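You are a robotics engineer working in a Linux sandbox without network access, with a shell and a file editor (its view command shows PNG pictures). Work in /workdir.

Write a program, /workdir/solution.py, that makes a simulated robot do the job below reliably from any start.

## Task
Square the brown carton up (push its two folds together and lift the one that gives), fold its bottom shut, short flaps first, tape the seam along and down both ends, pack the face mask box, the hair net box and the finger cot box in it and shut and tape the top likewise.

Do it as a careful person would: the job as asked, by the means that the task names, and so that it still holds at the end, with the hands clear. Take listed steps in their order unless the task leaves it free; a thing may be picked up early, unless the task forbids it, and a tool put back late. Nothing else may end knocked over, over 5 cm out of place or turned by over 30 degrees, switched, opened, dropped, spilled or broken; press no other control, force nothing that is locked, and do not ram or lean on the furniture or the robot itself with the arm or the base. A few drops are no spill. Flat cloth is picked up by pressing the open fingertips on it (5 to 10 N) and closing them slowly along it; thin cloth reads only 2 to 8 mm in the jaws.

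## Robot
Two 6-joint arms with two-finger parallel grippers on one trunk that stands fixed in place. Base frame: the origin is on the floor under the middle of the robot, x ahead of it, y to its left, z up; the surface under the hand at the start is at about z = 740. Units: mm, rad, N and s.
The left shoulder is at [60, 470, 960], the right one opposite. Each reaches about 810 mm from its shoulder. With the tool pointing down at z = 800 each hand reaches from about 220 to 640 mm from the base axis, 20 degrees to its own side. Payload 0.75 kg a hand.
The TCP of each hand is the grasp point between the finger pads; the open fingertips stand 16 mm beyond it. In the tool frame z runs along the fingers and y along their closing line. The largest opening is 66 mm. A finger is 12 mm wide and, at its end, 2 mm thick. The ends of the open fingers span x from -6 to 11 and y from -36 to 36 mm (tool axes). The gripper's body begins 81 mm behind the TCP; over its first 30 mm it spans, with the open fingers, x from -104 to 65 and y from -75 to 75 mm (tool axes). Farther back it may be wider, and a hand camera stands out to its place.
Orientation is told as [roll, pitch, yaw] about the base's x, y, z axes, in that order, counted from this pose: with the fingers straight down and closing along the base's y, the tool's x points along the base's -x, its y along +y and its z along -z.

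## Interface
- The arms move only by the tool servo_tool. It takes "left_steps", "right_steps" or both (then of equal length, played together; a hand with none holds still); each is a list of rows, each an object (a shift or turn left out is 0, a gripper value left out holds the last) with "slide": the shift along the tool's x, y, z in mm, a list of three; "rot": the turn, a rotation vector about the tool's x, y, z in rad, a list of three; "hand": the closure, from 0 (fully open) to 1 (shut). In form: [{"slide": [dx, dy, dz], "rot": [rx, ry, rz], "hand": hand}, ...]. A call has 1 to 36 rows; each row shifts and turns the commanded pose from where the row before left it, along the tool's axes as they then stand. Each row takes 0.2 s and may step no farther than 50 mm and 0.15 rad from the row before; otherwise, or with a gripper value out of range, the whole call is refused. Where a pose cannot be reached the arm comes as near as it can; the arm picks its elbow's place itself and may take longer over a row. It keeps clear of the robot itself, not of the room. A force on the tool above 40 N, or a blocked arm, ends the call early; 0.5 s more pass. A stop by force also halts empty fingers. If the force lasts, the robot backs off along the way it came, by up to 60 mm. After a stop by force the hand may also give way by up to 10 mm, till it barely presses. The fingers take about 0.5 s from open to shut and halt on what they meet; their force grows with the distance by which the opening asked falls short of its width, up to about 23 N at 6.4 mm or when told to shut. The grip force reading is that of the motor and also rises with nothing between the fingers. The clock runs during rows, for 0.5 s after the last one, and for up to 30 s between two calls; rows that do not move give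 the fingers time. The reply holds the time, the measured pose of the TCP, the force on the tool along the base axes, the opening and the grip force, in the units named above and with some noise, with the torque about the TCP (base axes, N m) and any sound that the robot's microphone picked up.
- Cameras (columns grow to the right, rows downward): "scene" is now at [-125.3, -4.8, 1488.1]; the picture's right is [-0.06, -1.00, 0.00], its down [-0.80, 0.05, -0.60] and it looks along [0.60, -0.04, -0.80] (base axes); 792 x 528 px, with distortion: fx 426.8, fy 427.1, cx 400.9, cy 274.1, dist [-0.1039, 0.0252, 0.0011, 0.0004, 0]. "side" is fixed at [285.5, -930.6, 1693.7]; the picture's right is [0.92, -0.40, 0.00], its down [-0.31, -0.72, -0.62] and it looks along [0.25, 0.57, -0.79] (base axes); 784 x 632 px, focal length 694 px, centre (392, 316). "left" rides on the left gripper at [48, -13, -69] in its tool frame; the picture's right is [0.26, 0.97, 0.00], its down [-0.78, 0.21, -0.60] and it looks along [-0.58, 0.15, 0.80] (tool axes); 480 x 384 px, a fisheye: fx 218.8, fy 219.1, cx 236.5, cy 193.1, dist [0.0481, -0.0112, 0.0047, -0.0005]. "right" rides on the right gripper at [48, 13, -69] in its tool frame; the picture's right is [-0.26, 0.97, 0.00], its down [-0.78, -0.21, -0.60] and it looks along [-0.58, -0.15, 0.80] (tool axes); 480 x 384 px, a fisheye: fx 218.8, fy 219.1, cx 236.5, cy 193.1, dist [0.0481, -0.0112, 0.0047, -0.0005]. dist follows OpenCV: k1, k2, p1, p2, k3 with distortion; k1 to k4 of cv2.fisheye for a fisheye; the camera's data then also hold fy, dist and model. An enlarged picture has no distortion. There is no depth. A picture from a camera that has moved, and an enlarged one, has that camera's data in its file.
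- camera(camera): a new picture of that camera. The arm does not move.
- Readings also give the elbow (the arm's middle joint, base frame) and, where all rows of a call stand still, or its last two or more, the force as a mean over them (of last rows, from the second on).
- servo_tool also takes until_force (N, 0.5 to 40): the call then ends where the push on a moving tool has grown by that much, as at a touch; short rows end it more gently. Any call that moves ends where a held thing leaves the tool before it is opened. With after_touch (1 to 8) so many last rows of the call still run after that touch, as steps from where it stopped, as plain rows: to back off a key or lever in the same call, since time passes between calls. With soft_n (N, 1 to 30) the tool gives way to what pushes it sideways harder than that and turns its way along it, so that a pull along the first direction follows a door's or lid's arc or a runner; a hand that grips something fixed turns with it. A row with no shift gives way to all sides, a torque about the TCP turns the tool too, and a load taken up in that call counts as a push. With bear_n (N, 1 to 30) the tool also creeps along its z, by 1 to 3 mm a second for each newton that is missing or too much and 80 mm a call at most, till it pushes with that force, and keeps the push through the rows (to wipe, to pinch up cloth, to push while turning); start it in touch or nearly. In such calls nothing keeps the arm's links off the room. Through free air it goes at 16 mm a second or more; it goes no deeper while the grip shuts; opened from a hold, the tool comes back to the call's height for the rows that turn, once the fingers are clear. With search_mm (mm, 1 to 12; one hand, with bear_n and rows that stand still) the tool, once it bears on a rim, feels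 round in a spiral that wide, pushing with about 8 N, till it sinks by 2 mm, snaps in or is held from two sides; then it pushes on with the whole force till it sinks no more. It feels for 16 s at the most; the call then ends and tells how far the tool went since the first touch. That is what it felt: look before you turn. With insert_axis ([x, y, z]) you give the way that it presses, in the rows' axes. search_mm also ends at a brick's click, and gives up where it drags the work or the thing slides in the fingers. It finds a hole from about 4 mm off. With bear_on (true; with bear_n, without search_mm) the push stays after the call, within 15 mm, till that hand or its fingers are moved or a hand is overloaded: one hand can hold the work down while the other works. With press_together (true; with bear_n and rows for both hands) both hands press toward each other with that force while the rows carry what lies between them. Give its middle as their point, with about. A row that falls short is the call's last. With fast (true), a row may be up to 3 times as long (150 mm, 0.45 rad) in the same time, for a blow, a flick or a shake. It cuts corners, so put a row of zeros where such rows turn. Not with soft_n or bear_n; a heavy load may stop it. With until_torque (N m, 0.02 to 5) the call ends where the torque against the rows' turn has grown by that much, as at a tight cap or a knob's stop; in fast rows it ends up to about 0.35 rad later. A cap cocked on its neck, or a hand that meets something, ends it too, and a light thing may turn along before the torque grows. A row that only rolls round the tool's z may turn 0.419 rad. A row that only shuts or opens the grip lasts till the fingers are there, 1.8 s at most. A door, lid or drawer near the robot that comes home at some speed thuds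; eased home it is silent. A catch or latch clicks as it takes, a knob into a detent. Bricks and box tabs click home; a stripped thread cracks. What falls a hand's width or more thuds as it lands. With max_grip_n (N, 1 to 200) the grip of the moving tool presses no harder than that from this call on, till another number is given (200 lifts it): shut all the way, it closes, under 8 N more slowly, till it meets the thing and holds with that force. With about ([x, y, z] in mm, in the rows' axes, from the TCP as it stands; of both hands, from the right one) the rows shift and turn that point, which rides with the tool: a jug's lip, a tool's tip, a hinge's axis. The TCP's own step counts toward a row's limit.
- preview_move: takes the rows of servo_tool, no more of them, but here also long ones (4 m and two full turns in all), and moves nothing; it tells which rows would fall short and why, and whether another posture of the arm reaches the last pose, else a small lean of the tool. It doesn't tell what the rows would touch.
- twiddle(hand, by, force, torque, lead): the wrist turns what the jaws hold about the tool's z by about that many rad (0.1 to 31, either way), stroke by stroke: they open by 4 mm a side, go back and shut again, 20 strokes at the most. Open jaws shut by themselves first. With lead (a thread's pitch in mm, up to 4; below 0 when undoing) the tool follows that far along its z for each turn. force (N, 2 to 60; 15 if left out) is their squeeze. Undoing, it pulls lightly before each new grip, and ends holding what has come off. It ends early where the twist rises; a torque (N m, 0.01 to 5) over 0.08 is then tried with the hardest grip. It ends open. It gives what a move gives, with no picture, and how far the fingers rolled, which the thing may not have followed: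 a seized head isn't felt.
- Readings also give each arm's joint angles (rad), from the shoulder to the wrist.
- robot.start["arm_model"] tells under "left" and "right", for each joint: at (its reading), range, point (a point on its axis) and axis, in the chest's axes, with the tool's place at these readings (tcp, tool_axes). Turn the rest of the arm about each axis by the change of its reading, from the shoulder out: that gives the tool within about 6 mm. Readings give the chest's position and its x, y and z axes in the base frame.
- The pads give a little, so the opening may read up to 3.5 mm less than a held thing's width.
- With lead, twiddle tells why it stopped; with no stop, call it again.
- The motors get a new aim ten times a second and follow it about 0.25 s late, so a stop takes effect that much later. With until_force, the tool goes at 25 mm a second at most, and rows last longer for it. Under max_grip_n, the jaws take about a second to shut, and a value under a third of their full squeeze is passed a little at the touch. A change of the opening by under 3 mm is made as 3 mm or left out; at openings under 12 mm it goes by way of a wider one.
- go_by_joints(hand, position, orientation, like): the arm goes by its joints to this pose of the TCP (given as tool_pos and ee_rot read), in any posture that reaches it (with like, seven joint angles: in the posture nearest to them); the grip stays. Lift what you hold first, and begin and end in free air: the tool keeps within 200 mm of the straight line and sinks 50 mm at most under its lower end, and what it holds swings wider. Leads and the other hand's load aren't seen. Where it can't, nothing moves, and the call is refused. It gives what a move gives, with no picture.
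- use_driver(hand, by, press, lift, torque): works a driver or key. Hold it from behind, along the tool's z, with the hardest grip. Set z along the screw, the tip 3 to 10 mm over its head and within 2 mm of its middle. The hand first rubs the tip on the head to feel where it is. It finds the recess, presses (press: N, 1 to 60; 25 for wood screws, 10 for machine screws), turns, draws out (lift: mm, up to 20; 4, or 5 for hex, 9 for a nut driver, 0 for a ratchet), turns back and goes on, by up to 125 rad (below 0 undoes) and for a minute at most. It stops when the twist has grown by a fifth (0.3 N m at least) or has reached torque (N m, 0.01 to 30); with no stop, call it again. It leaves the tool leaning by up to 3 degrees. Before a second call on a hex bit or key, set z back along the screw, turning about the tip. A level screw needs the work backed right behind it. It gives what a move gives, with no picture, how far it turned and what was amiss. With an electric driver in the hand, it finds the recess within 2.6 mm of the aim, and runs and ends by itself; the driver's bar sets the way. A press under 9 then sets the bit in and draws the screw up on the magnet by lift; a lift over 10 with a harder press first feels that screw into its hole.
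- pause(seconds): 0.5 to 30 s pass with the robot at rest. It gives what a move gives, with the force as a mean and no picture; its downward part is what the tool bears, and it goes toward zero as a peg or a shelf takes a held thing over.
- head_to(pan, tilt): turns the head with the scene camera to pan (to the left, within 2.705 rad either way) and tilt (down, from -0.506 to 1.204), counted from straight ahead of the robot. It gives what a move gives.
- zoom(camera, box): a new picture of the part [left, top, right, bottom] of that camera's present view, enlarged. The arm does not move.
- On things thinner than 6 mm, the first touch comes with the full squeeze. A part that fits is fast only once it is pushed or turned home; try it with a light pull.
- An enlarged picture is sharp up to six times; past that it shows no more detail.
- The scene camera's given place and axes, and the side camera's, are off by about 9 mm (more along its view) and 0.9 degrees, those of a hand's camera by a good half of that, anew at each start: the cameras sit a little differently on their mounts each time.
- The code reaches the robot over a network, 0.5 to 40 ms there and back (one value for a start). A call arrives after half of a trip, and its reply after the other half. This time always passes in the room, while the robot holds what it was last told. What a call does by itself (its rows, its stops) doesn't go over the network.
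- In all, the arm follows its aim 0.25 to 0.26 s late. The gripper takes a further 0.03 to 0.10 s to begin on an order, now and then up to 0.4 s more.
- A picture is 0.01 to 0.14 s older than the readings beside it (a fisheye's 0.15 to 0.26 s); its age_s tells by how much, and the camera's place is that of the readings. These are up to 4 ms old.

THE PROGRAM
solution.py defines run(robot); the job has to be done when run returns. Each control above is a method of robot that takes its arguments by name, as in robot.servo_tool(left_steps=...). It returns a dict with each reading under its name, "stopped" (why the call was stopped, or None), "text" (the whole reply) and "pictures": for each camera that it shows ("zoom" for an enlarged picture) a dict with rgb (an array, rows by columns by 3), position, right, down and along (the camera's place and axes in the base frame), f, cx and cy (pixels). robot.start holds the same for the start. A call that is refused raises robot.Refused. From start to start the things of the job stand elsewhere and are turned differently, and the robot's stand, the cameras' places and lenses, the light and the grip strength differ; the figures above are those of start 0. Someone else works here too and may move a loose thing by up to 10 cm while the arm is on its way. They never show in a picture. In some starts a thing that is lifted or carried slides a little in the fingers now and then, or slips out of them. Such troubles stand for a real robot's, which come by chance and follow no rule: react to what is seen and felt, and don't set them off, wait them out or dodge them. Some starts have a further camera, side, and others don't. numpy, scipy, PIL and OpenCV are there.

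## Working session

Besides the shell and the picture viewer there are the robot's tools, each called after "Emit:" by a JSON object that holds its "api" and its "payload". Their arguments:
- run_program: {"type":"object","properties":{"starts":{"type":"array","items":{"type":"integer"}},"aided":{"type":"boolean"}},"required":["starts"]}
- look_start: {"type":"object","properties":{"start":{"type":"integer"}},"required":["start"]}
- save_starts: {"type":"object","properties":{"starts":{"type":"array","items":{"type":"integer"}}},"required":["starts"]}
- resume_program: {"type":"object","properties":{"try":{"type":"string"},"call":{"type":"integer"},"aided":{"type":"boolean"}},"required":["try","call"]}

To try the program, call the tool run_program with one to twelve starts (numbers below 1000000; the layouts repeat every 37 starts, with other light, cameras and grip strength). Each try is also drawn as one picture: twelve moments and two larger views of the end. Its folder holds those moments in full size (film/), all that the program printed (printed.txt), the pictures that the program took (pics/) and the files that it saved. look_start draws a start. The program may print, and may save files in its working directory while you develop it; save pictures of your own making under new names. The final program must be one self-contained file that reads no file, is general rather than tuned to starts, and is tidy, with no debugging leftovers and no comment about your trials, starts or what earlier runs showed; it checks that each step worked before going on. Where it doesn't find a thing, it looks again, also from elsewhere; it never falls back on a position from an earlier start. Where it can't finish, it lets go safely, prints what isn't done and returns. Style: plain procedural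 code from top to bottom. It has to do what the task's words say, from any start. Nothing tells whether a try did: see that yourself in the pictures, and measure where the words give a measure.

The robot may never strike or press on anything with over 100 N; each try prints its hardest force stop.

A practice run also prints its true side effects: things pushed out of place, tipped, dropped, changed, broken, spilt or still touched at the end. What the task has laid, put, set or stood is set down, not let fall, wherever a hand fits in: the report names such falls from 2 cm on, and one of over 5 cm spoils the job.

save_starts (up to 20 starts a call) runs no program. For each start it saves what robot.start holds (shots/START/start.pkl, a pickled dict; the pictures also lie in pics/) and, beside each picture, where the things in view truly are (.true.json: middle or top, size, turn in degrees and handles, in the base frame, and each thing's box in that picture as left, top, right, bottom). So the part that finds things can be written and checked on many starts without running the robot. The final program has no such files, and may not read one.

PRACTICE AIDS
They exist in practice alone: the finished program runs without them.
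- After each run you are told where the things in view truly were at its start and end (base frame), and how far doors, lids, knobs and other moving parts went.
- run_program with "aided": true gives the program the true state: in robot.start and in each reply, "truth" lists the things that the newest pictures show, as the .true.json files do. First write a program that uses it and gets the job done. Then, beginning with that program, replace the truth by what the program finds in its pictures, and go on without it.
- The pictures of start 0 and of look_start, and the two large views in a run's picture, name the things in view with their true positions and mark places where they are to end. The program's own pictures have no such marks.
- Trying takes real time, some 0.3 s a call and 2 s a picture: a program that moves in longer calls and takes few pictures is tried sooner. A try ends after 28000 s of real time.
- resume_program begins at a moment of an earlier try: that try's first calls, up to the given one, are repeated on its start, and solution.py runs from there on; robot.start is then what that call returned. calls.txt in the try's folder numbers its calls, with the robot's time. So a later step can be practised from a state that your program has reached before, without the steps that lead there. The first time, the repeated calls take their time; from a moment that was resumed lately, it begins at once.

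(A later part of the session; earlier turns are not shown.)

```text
truly, at the start (base frame, mm): brown carton middle [376.0, -173.0, 742.0], turned -91.0 degrees; face mask box middle [592.0, 65.0, 765.0], turned -86.0 degrees; brown carton inside top [331.0, -172.0, 828.0], turned -91.0 degrees; hair net box middle [504.0, 59.0, 763.0], turned -86.0 degrees; finger cot box middle [419.0, 54.0, 761.0], turned -86.0 degrees; brown carton back wall middle [371.0, -343.0, 752.0], turned to 178.0 degrees (shut 90.0, open 0.0); brown carton back bottom flap middle [278.0, -341.0, 752.0], turned to 0.0 degrees (shut 90.0, open 0.0); brown carton back top flap middle [465.0, -346.0, 752.0], turned to 0.0 degrees (shut 90.0, open 0.0); brown carton left wall middle [377.0, -138.0, 749.0], turned to 2.0 degrees (shut 90.0, open 0.0); brown carton front bottom flap middle [282.0, -171.0, 742.0], turned to 0.0 degrees (shut 90.0, open 0.0); brown carton left bottom flap middle [287.0, -136.0, 749.0], turned to 0.0 degrees (shut 90.0, open 0.0); brown carton front top flap middle [470.0, -176.0, 742.0], turned to 0.0 degrees (shut 90.0, open 0.0); brown carton left top flap middle [467.0, -140.0, 749.0], turned to 0.0 degrees (shut 90.0, open 0.0); red tape gun middle [393.0, -577.0, 769.0], turned -23.0 degrees
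truly, at the end (base frame, mm): brown carton middle [455.0, -180.0, 792.0], turned -69.0 degrees; face mask box middle [360.0, -165.0, 768.0], turned -69.0 degrees; brown carton inside top [374.0, -211.0, 748.0], turned -69.0 degrees; hair net box middle [360.0, -164.0, 808.0], turned -69.0 degrees; finger cot box middle [399.0, -272.0, 764.0], turned 112.0 degrees; red tape gun middle [376.0, -563.0, 769.0], turned -22.0 degrees; brown carton right top flap middle [402.0, -288.0, 839.0], turned to 89.9 degrees (shut 90.0, open 0.0); brown carton right wall middle [418.0, -328.0, 792.0], turned to 87.7 degrees (shut 90.0, open 0.0); brown carton back top flap middle [336.0, -233.0, 843.0], turned to 90.2 degrees (shut 90.0, open 0.0); brown carton back wall middle [295.0, -248.0, 792.0], turned to 92.3 degrees (shut 90.0, open 0.0); brown carton front top flap middle [415.0, -196.0, 843.0], turned to 90.2 degrees (shut 90.0, open 0.0)
truly, parts that move: brown carton back wall turns from 90 (shut) to 0 (open) degrees: 178 at the start, 63.5 to 178 on the way, 92.3 at the end; brown carton back bottom flap turns from 90 (shut) to 0 (open) degrees: 0 at the start, -1.7 to 90.3 on the way, 90 at the end; brown carton back top flap turns from 90 (shut) to 0 (open) degrees: 0 at the start, -1 to 90.3 on the way, 90.2 at the end; brown carton left wall turns from 90 (shut) to 0 (open) degrees: 2 at the start, 2 to 116.5 on the way, 87.7 at the end; brown carton front bottom flap turns from 90 (shut) to 0 (open) degrees: 0 at the start, -1.6 to 90.3 on the way, 90 at the end; brown carton left bottom flap turns from 90 (shut) to 0 (open) degrees: 0 at the start, 0 to 101 on the way, 89.7 at the end; brown carton front top flap turns from 90 (shut) to 0 (open) degrees: 0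 at the start, -1.8 to 90.3 on the way, 90.2 at the end; brown carton left top flap turns from 90 (shut) to 0 (open) degrees: 0 at the start, 0 to 97 on the way, 89.9 at the end
The carton is packed and taped shut.

start 220: the program ran to its end; ended at 1189 s after 728 calls; force stops 0; side effects: none; picture: runs/116_start220/film.png
truly, at the start (base frame, mm): brown carton middle [331.0, -70.0, 742.0], turned -72.0 degrees; face mask box middle [287.0, 335.0, 765.0], turned 1.0 degrees; brown carton inside top [288.0, -83.0, 828.0], turned -72.0 degrees; hair net box middle [288.0, 247.0, 763.0], turned 1.0 degrees; finger cot box middle [289.0, 161.0, 761.0], turned 1.0 degrees; brown carton left wall middle [320.0, -36.0, 749.0], turned to 2.0 degrees (shut 90.0, open 0.0); brown carton left bottom flap middle [234.0, -63.0, 749.0], turned to 0.0 degrees (shut 90.0, open 0.0); brown carton front bottom flap middle [241.0, -98.0, 742.0], turned to 0.0 degrees (shut 90.0, open 0.0); brown carton back wall middle [382.0, -232.0, 752.0], turned to 178.0 degrees (shut 90.0, open 0.0); brown carton left top flap middle [406.0, -9.0, 749.0], turned to 0.0 degrees (shut 90.0, open 0.0); brown carton front top flap middle [420.0, -41.0, 742.0], turned to 0.0 degrees (shut 90.0, open 0.0); brown carton back bottom flap middle [293.0, -260.0, 752.0], turned to 0.0 degrees (shut 90.0, open 0.0); order tray middle [288.0, 247.0, 745.0], turned 1.0 degrees; brown carton back top flap middle [472.0, -203.0, 752.0], turned to 0.0 degrees (shut 90.0, open 0.0); brown carton right wall middle [393.0, -265.0, 745.0], turned to 2.0 degrees (shut 90.0, open 0.0); brown carton right bottom flap middle [307.0, -292.0, 745.0], turned to -0.0 degrees (shut 90.0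, open 0.0)
truly, at the end (base frame, mm): brown carton middle [455.0, -169.0, 792.0], turned -70.0 degrees; face mask box middle [360.0, -151.0, 768.0], turned 110.0 degrees; brown carton inside top [374.0, -199.0, 748.0], turned -70.0 degrees; hair net box middle [360.0, -151.0, 808.0], turned 110.0 degrees; finger cot box middle [397.0, -257.0, 764.0], turned -70.0 degrees; red tape gun middle [366.0, -423.0, 769.0], turned -12.0 degrees; brown carton right top flap middle [401.0, -277.0, 839.0], turned to 89.9 degrees (shut 90.0, open 0.0); brown carton right wall middle [417.0, -317.0, 792.0], turned to 87.7 degrees (shut 90.0, open 0.0); brown carton back top flap middle [335.0, -220.0, 843.0], turned to 90.2 degrees (shut 90.0, open 0.0); brown carton back wall middle [294.0, -235.0, 792.0], turned to 92.3 degrees (shut 90.0, open 0.0); brown carton right bottom flap middle [401.0, -277.0, 745.0], turned to 89.7 degrees (shut 90.0, open 0.0); brown carton front top flap middle [415.0, -184.0, 843.0], turned to 90.2 degrees (shut 90.0, open 0.0)
truly, parts that move: brown carton left wall turns from 90 (shut) to 0 (open) degrees: 2 at the start, 2 to 116.4 on the way, 87.7 at the end; brown carton left bottom flap turns from 90 (shut) to 0 (open) degrees: 0 at the start, 0 to 101.3 on the way, 89.7 at the end; brown carton front bottom flap turns from 90 (shut) to 0 (open) degrees: 0 at the start, -1.3 to 90.3 on the way, 90 at the end; brown carton back wall turns from 90 (shut) to 0 (open) degrees: 178 at the start, 63.6 to 178 on the way, 92.3 at the end; brown carton left top flap turns from 90 (shut) to 0 (open) degrees: 0 at the start, 0 to 94.6 on the way, 89.9 at the end; brown carton front top flap turns from 90 (shut) to 0 (open) degrees: 0 at the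 start, -1.1 to 90.3 on the way, 90.2 at the end; brown carton back bottom flap turns from 90 (shut) to 0 (open) degrees: 0 at the start, -1.6 to 90.3 on the way, 90 at the end; brown carton back top flap turns from 90 (shut) to 0 (open) degrees: 0 at the start, -0.6 to 90.3 on the way, 90.2 at the end
The carton is packed and taped shut.

start 221: the program ran to its end; ended at 1188 s after 736 calls; force stops 0; side effects: none; picture: runs/116_start221/film.png
truly, at the start (base frame, mm): face mask box middle [399.0, 149.0, 765.0], turned 75.0 degrees; brown carton inside top [308.0, -185.0, 828.0], turned -90.0 degrees; hair net box middle [484.0, 126.0, 763.0], turned 75.0 degrees; finger cot box middle [567.0, 104.0, 761.0], turned 75.0 degrees; brown carton left wall middle [353.0, -150.0, 749.0], turned to 2.0 degrees (shut 90.0, open 0.0); brown carton left bottom flap middle [263.0, -150.0, 749.0], turned to 0.0 degrees (shut 90.0, open 0.0); brown carton left top flap middle [443.0, -150.0, 749.0], turned to 0.0 degrees (shut 90.0, open 0.0); brown carton front bottom flap middle [259.0, -185.0, 742.0], turned to 0.0 degrees (shut 90.0, open 0.0); brown carton front top flap middle [447.0, -185.0, 742.0], turned to 0.0 degrees (shut 90.0, open 0.0); brown carton back wall middle [353.0, -355.0, 752.0], turned to 178.0 degrees (shut 90.0, open 0.0); brown carton back bottom flap middle [259.0, -355.0, 752.0], turned to 0.0 degrees (shut 90.0, open 0.0); brown carton back top flap middle [447.0, -355.0, 752.0], turned to 0.0 degrees (shut 90.0, open 0.0); brown carton right wall middle [353.0, -390.0, 745.0], turned to 2.0 degrees (shut 90.0, open 0.0); brown carton right bottom flap middle [263.0, -390.0, 745.0], turned to -0.0 degrees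 (shut 90.0, open 0.0); brown carton right top flap middle [443.0, -390.0, 745.0], turned to -0.0 degrees (shut 90.0, open 0.0); order tray middle [484.0, 126.0, 745.0], turned 75.0 degrees
truly, at the end (base frame, mm): brown carton middle [454.0, -169.0, 792.0], turned -70.0 degrees; face mask box middle [358.0, -153.0, 768.0], turned 108.0 degrees; brown carton inside top [373.0, -199.0, 748.0], turned -70.0 degrees; hair net box middle [357.0, -151.0, 808.0], turned 109.0 degrees; finger cot box middle [393.0, -255.0, 764.0], turned -71.0 degrees; red tape gun middle [360.0, -599.0, 769.0], turned 0.0 degrees; brown carton right top flap middle [399.0, -276.0, 839.0], turned to 89.9 degrees (shut 90.0, open 0.0); brown carton right wall middle [415.0, -316.0, 792.0], turned to 87.7 degrees (shut 90.0, open 0.0); brown carton back top flap middle [334.0, -220.0, 843.0], turned to 90.2 degrees (shut 90.0, open 0.0); brown carton back wall middle [293.0, -234.0, 792.0], turned to 92.3 degrees (shut 90.0, open 0.0); brown carton right bottom flap middle [399.0, -276.0, 745.0], turned to 89.7 degrees (shut 90.0, open 0.0)
truly, parts that move: brown carton left wall turns from 90 (shut) to 0 (open) degrees: 2 at the start, 2 to 115.3 on the way, 87.7 at the end; brown carton left bottom flap turns from 90 (shut) to 0 (open) degrees: 0 at the start, 0 to 105.3 on the way, 89.7 at the end; brown carton left top flap turns from 90 (shut) to 0 (open) degrees: 0 at the start, 0 to 96 on the way, 89.9 at the end; brown carton front bottom flap turns from 90 (shut) to 0 (open) degrees: 0 at the start, -0.9 to 90.3 on the way, 90 at the end; brown carton front top flap turns from 90 (shut) to 0 (open) degrees: 0 at the start, -0.9 to 90.3 on the way, 90.2 at the end; brown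 carton back wall turns from 90 (shut) to 0 (open) degrees: 178 at the start, 64.7 to 178 on the way, 92.3 at the end; brown carton back bottom flap turns from 90 (shut) to 0 (open) degrees: 0 at the start, -1.6 to 90.3 on the way, 90 at the end; brown carton back top flap turns from 90 (shut) to 0 (open) degrees: 0 at the start, -1 to 90.3 on the way, 90.2 at the end
The carton is packed and taped shut.
```

```bash
cd /workdir && cmp solution.py /tmp/final_116.py && echo same && wc -l solution.py && ls runs | tail -20 && ls runs/116_start210 && ls runs/116_start210/pics | tail -12
```

```text
same
2206 solution.py
113_start204
113_start205
113_start206
113_start207
113_start208
113_start209
114_start197
115_start197
116_start210
116_start211
116_start212
116_start213
116_start214
116_start215
116_start216
116_start217
116_start218
116_start219
116_start220
116_start221
calls.txt
film
film.png
pics
printed.txt
solution.py
832_zoom.json
832_zoom.png
837_zoom.json
837_zoom.png
838_zoom.json
838_zoom.png
839_zoom.json
839_zoom.png
843_left.json
843_left.png
846_right.json
846_right.png
```

```bash
cd /workdir && ls runs/116_start210/film && python3 - <<'E'
import glob,os
from PIL import Image, ImageDraw
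W,H=400,300
rows=[]
for part,(a,b) in enumerate([(210,216),(216,222)]):
    M=Image.new('RGB',(W*4,H*(b-a)))
    for i,s in enumerate(range(a,b)):
        d=f'runs/116_start{s}/pics'
        def last(k,n=1):
            f=sorted(glob.glob(d+f'/*_{k}.png'),key=lambda p:int(os.path.basename(p).split('_')[0]))
            return f[-n]
        fl=sorted(glob.glob(f'runs/116_start{s}/film/*'))
        fs=[last('zoom'),last('left'),last('right'),fl[-1]]
        for j,f in enumerate(fs):
            im=Image.open(f).convert('RGB'); im.thumbnail((W,H))
            ImageDraw.Draw(im).text((4,4),f'{s} {os.path.basename(f)}',fill=(255,255,0))
            M.paste(im,(j*W,i*H))
    M.save(f'view/m{part}.png')
E
```

```text
00_0s.png
01_42s.png
02_89s.png
03_159s.png
04_222s.png
05_316s.png
06_435s.png
07_604s.png
08_787s.png
09_971s.png
10_1136s.png
11_1275s.png
```

View /workdir/view/m0.png

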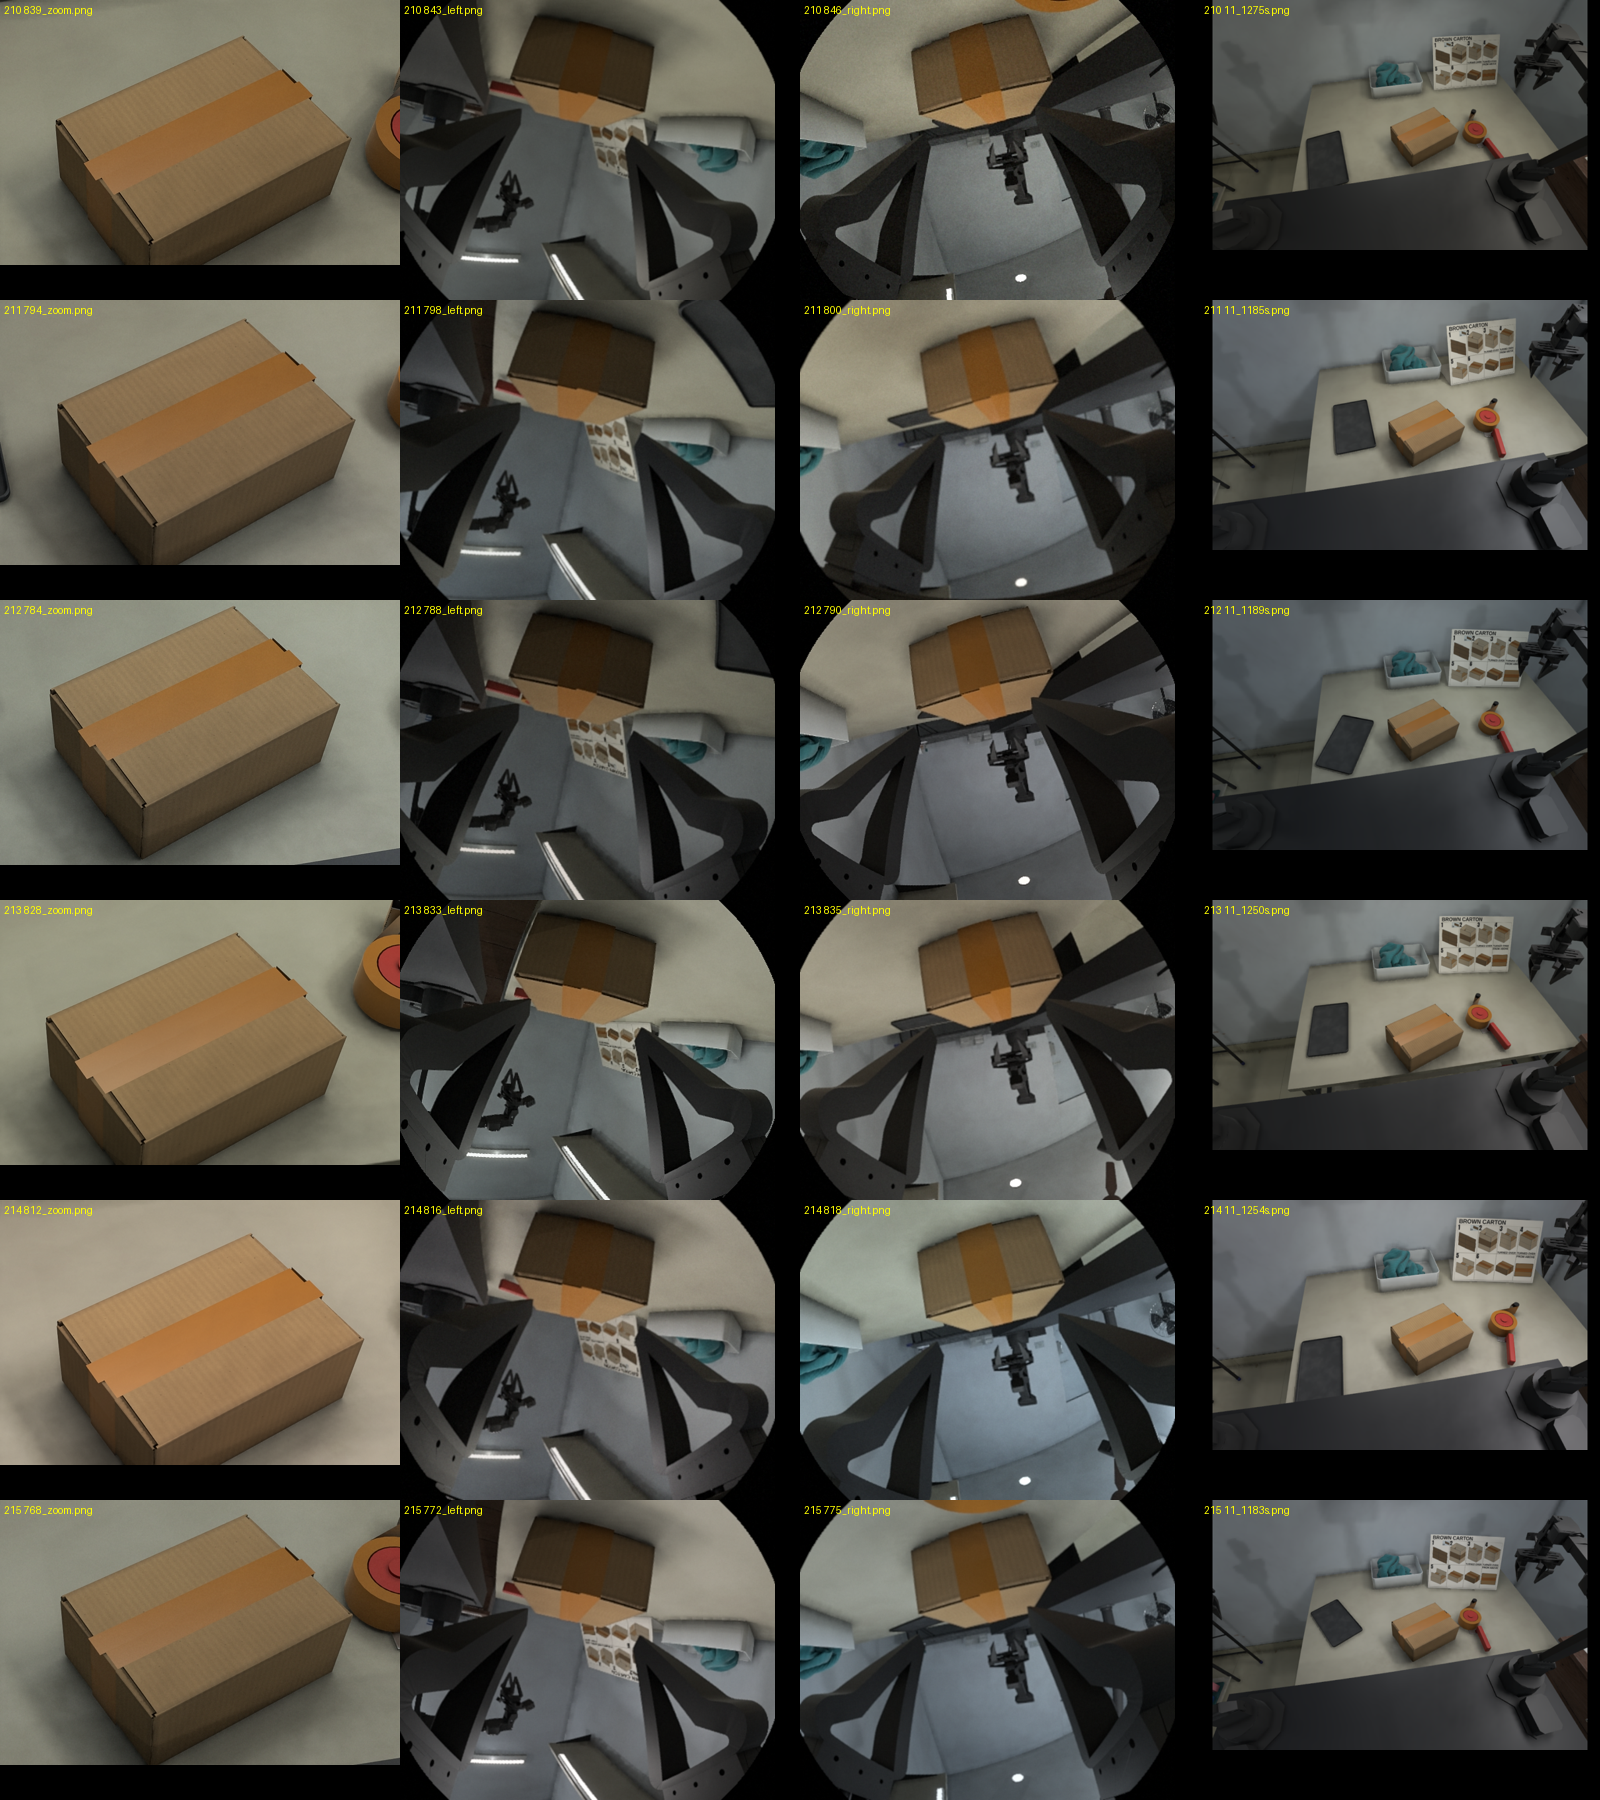

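View /workdir/view/m1.png

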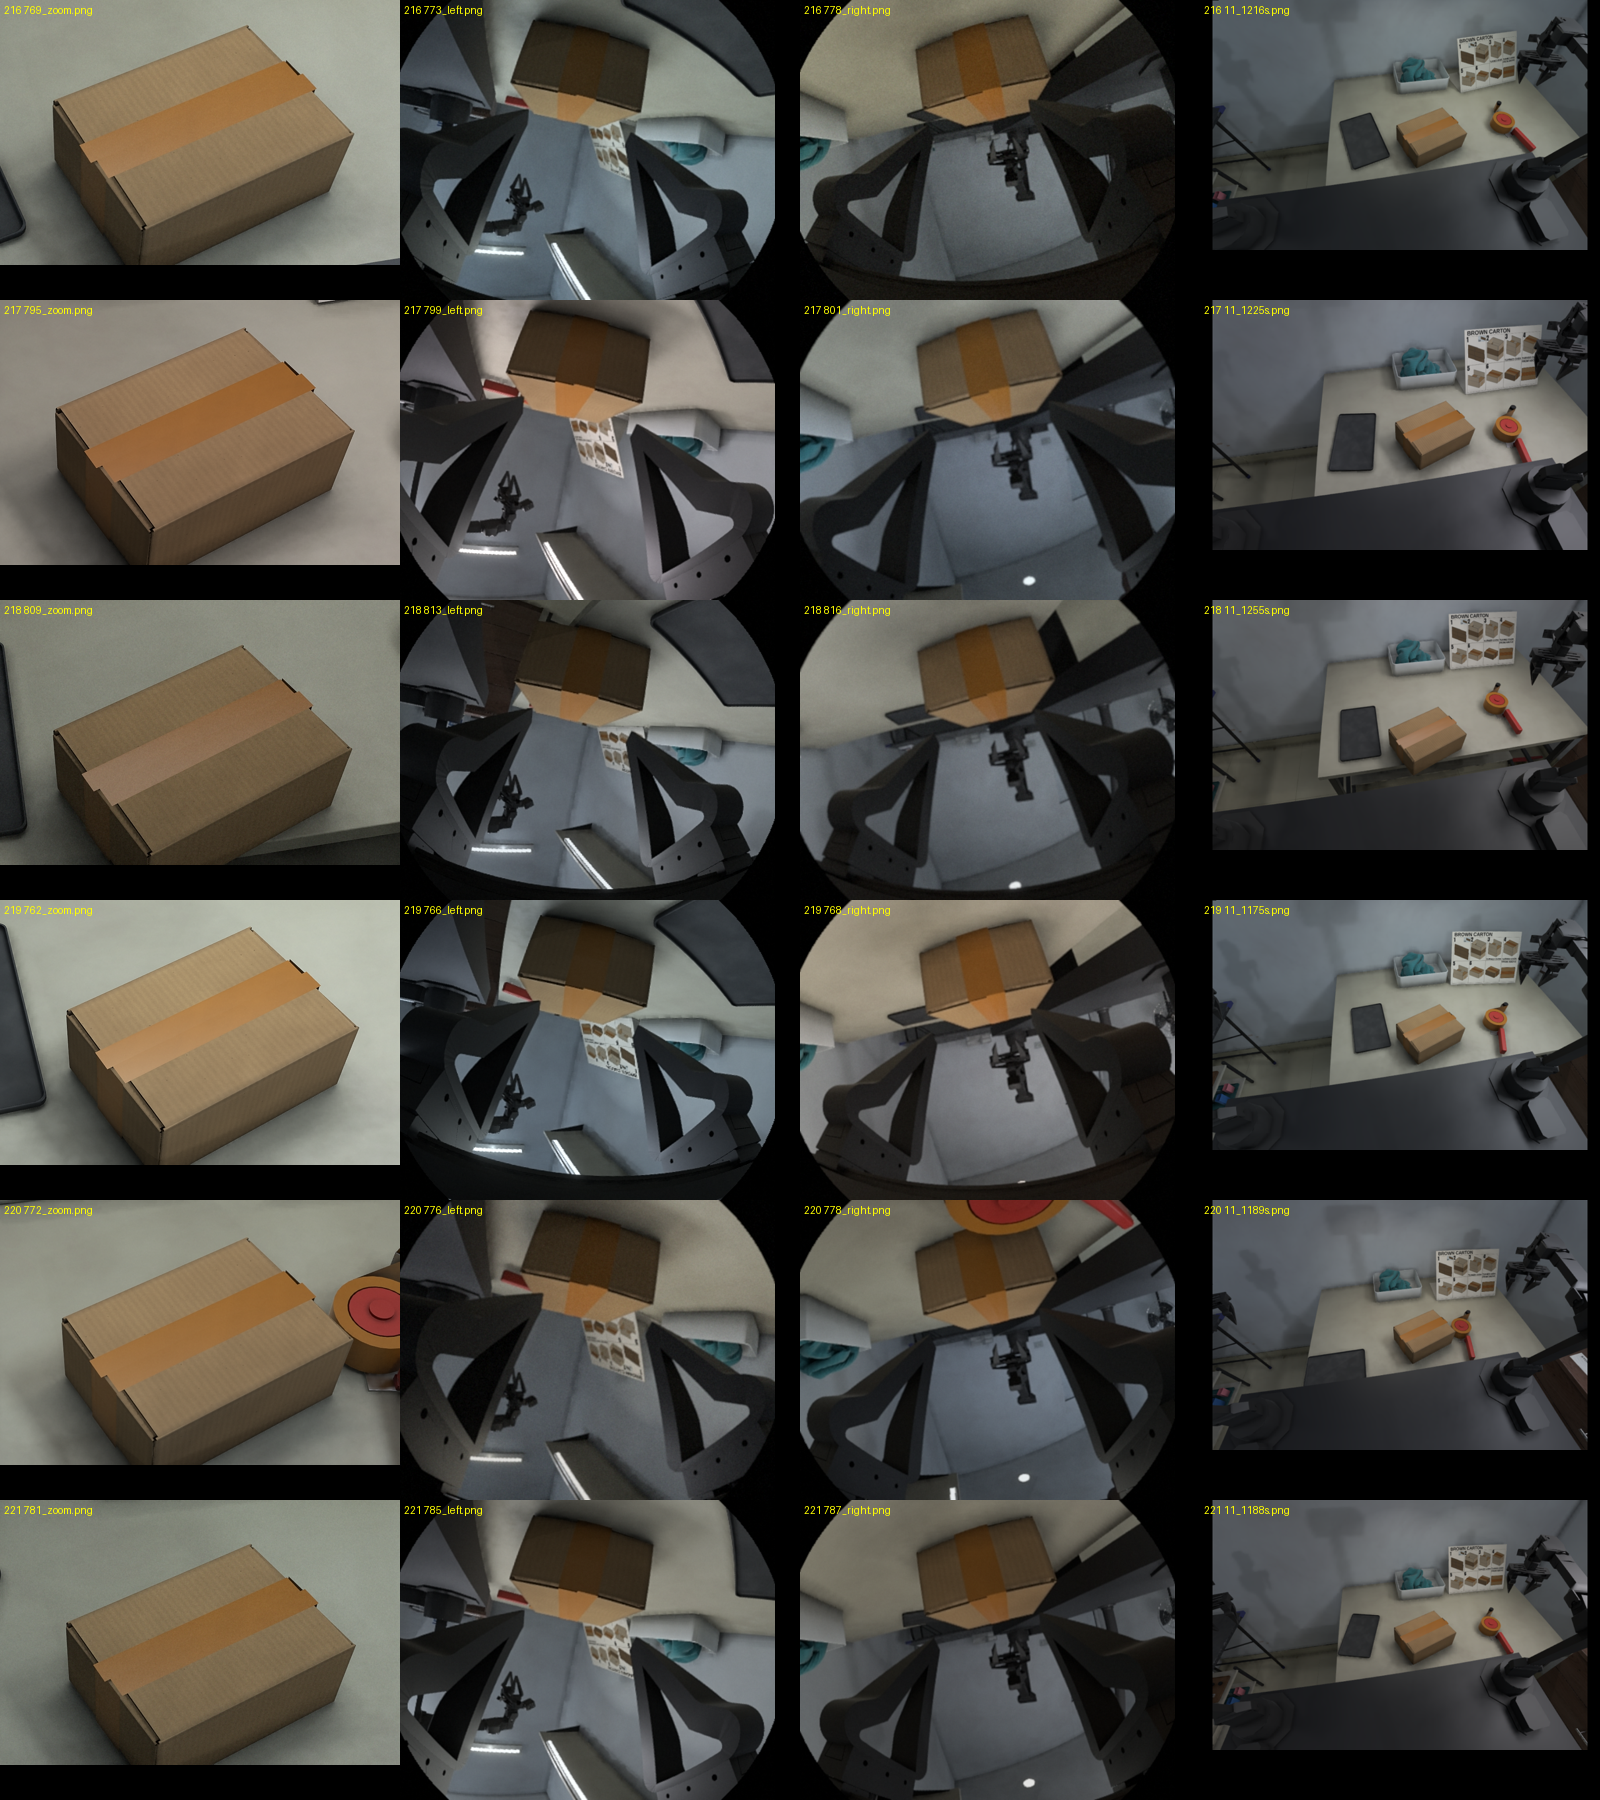

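```bash
cd /workdir && for s in $(seq 210 221); do echo "== $s"; cmp -s solution.py runs/116_start$s/solution.py && echo "(same program)"; cat runs/116_start$s/printed.txt | head -12; grep -i -c "thud" runs/116_start$s/calls.txt; done; grep -n -E "open\(|np\.load|pickle|truth|imwrite|\.save\(" solution.py | head
```

```text
== 210
(same program)
The carton is packed and taped shut.
0
== 211
(same program)
The carton is packed and taped shut.
0
== 212
(same program)
The carton is packed and taped shut.
0
== 213
(same program)
Once more, because a move was stopped: stopped in row 6 (left hand): the held thing left the tool; the commanded pose is now the measured one
The carton is packed and taped shut.
0
== 214
(same program)
The carton is packed and taped shut.
0
== 215
(same program)
The carton is packed and taped shut.
0
== 216
(same program)
The carton is packed and taped shut.
0
== 217
(same program)
The carton is packed and taped shut.
0
== 218
(same program)
The carton is packed and taped shut.
0
== 219
(same program)
The carton is packed and taped shut.
0
== 220
(same program)
The carton is packed and taped shut.
0
== 221
(same program)
The carton is packed and taped shut.
0
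2058:def find_open(**options):
2101:    c, e = find_open(free=[h for h in HANDS if not holding(h)])
```

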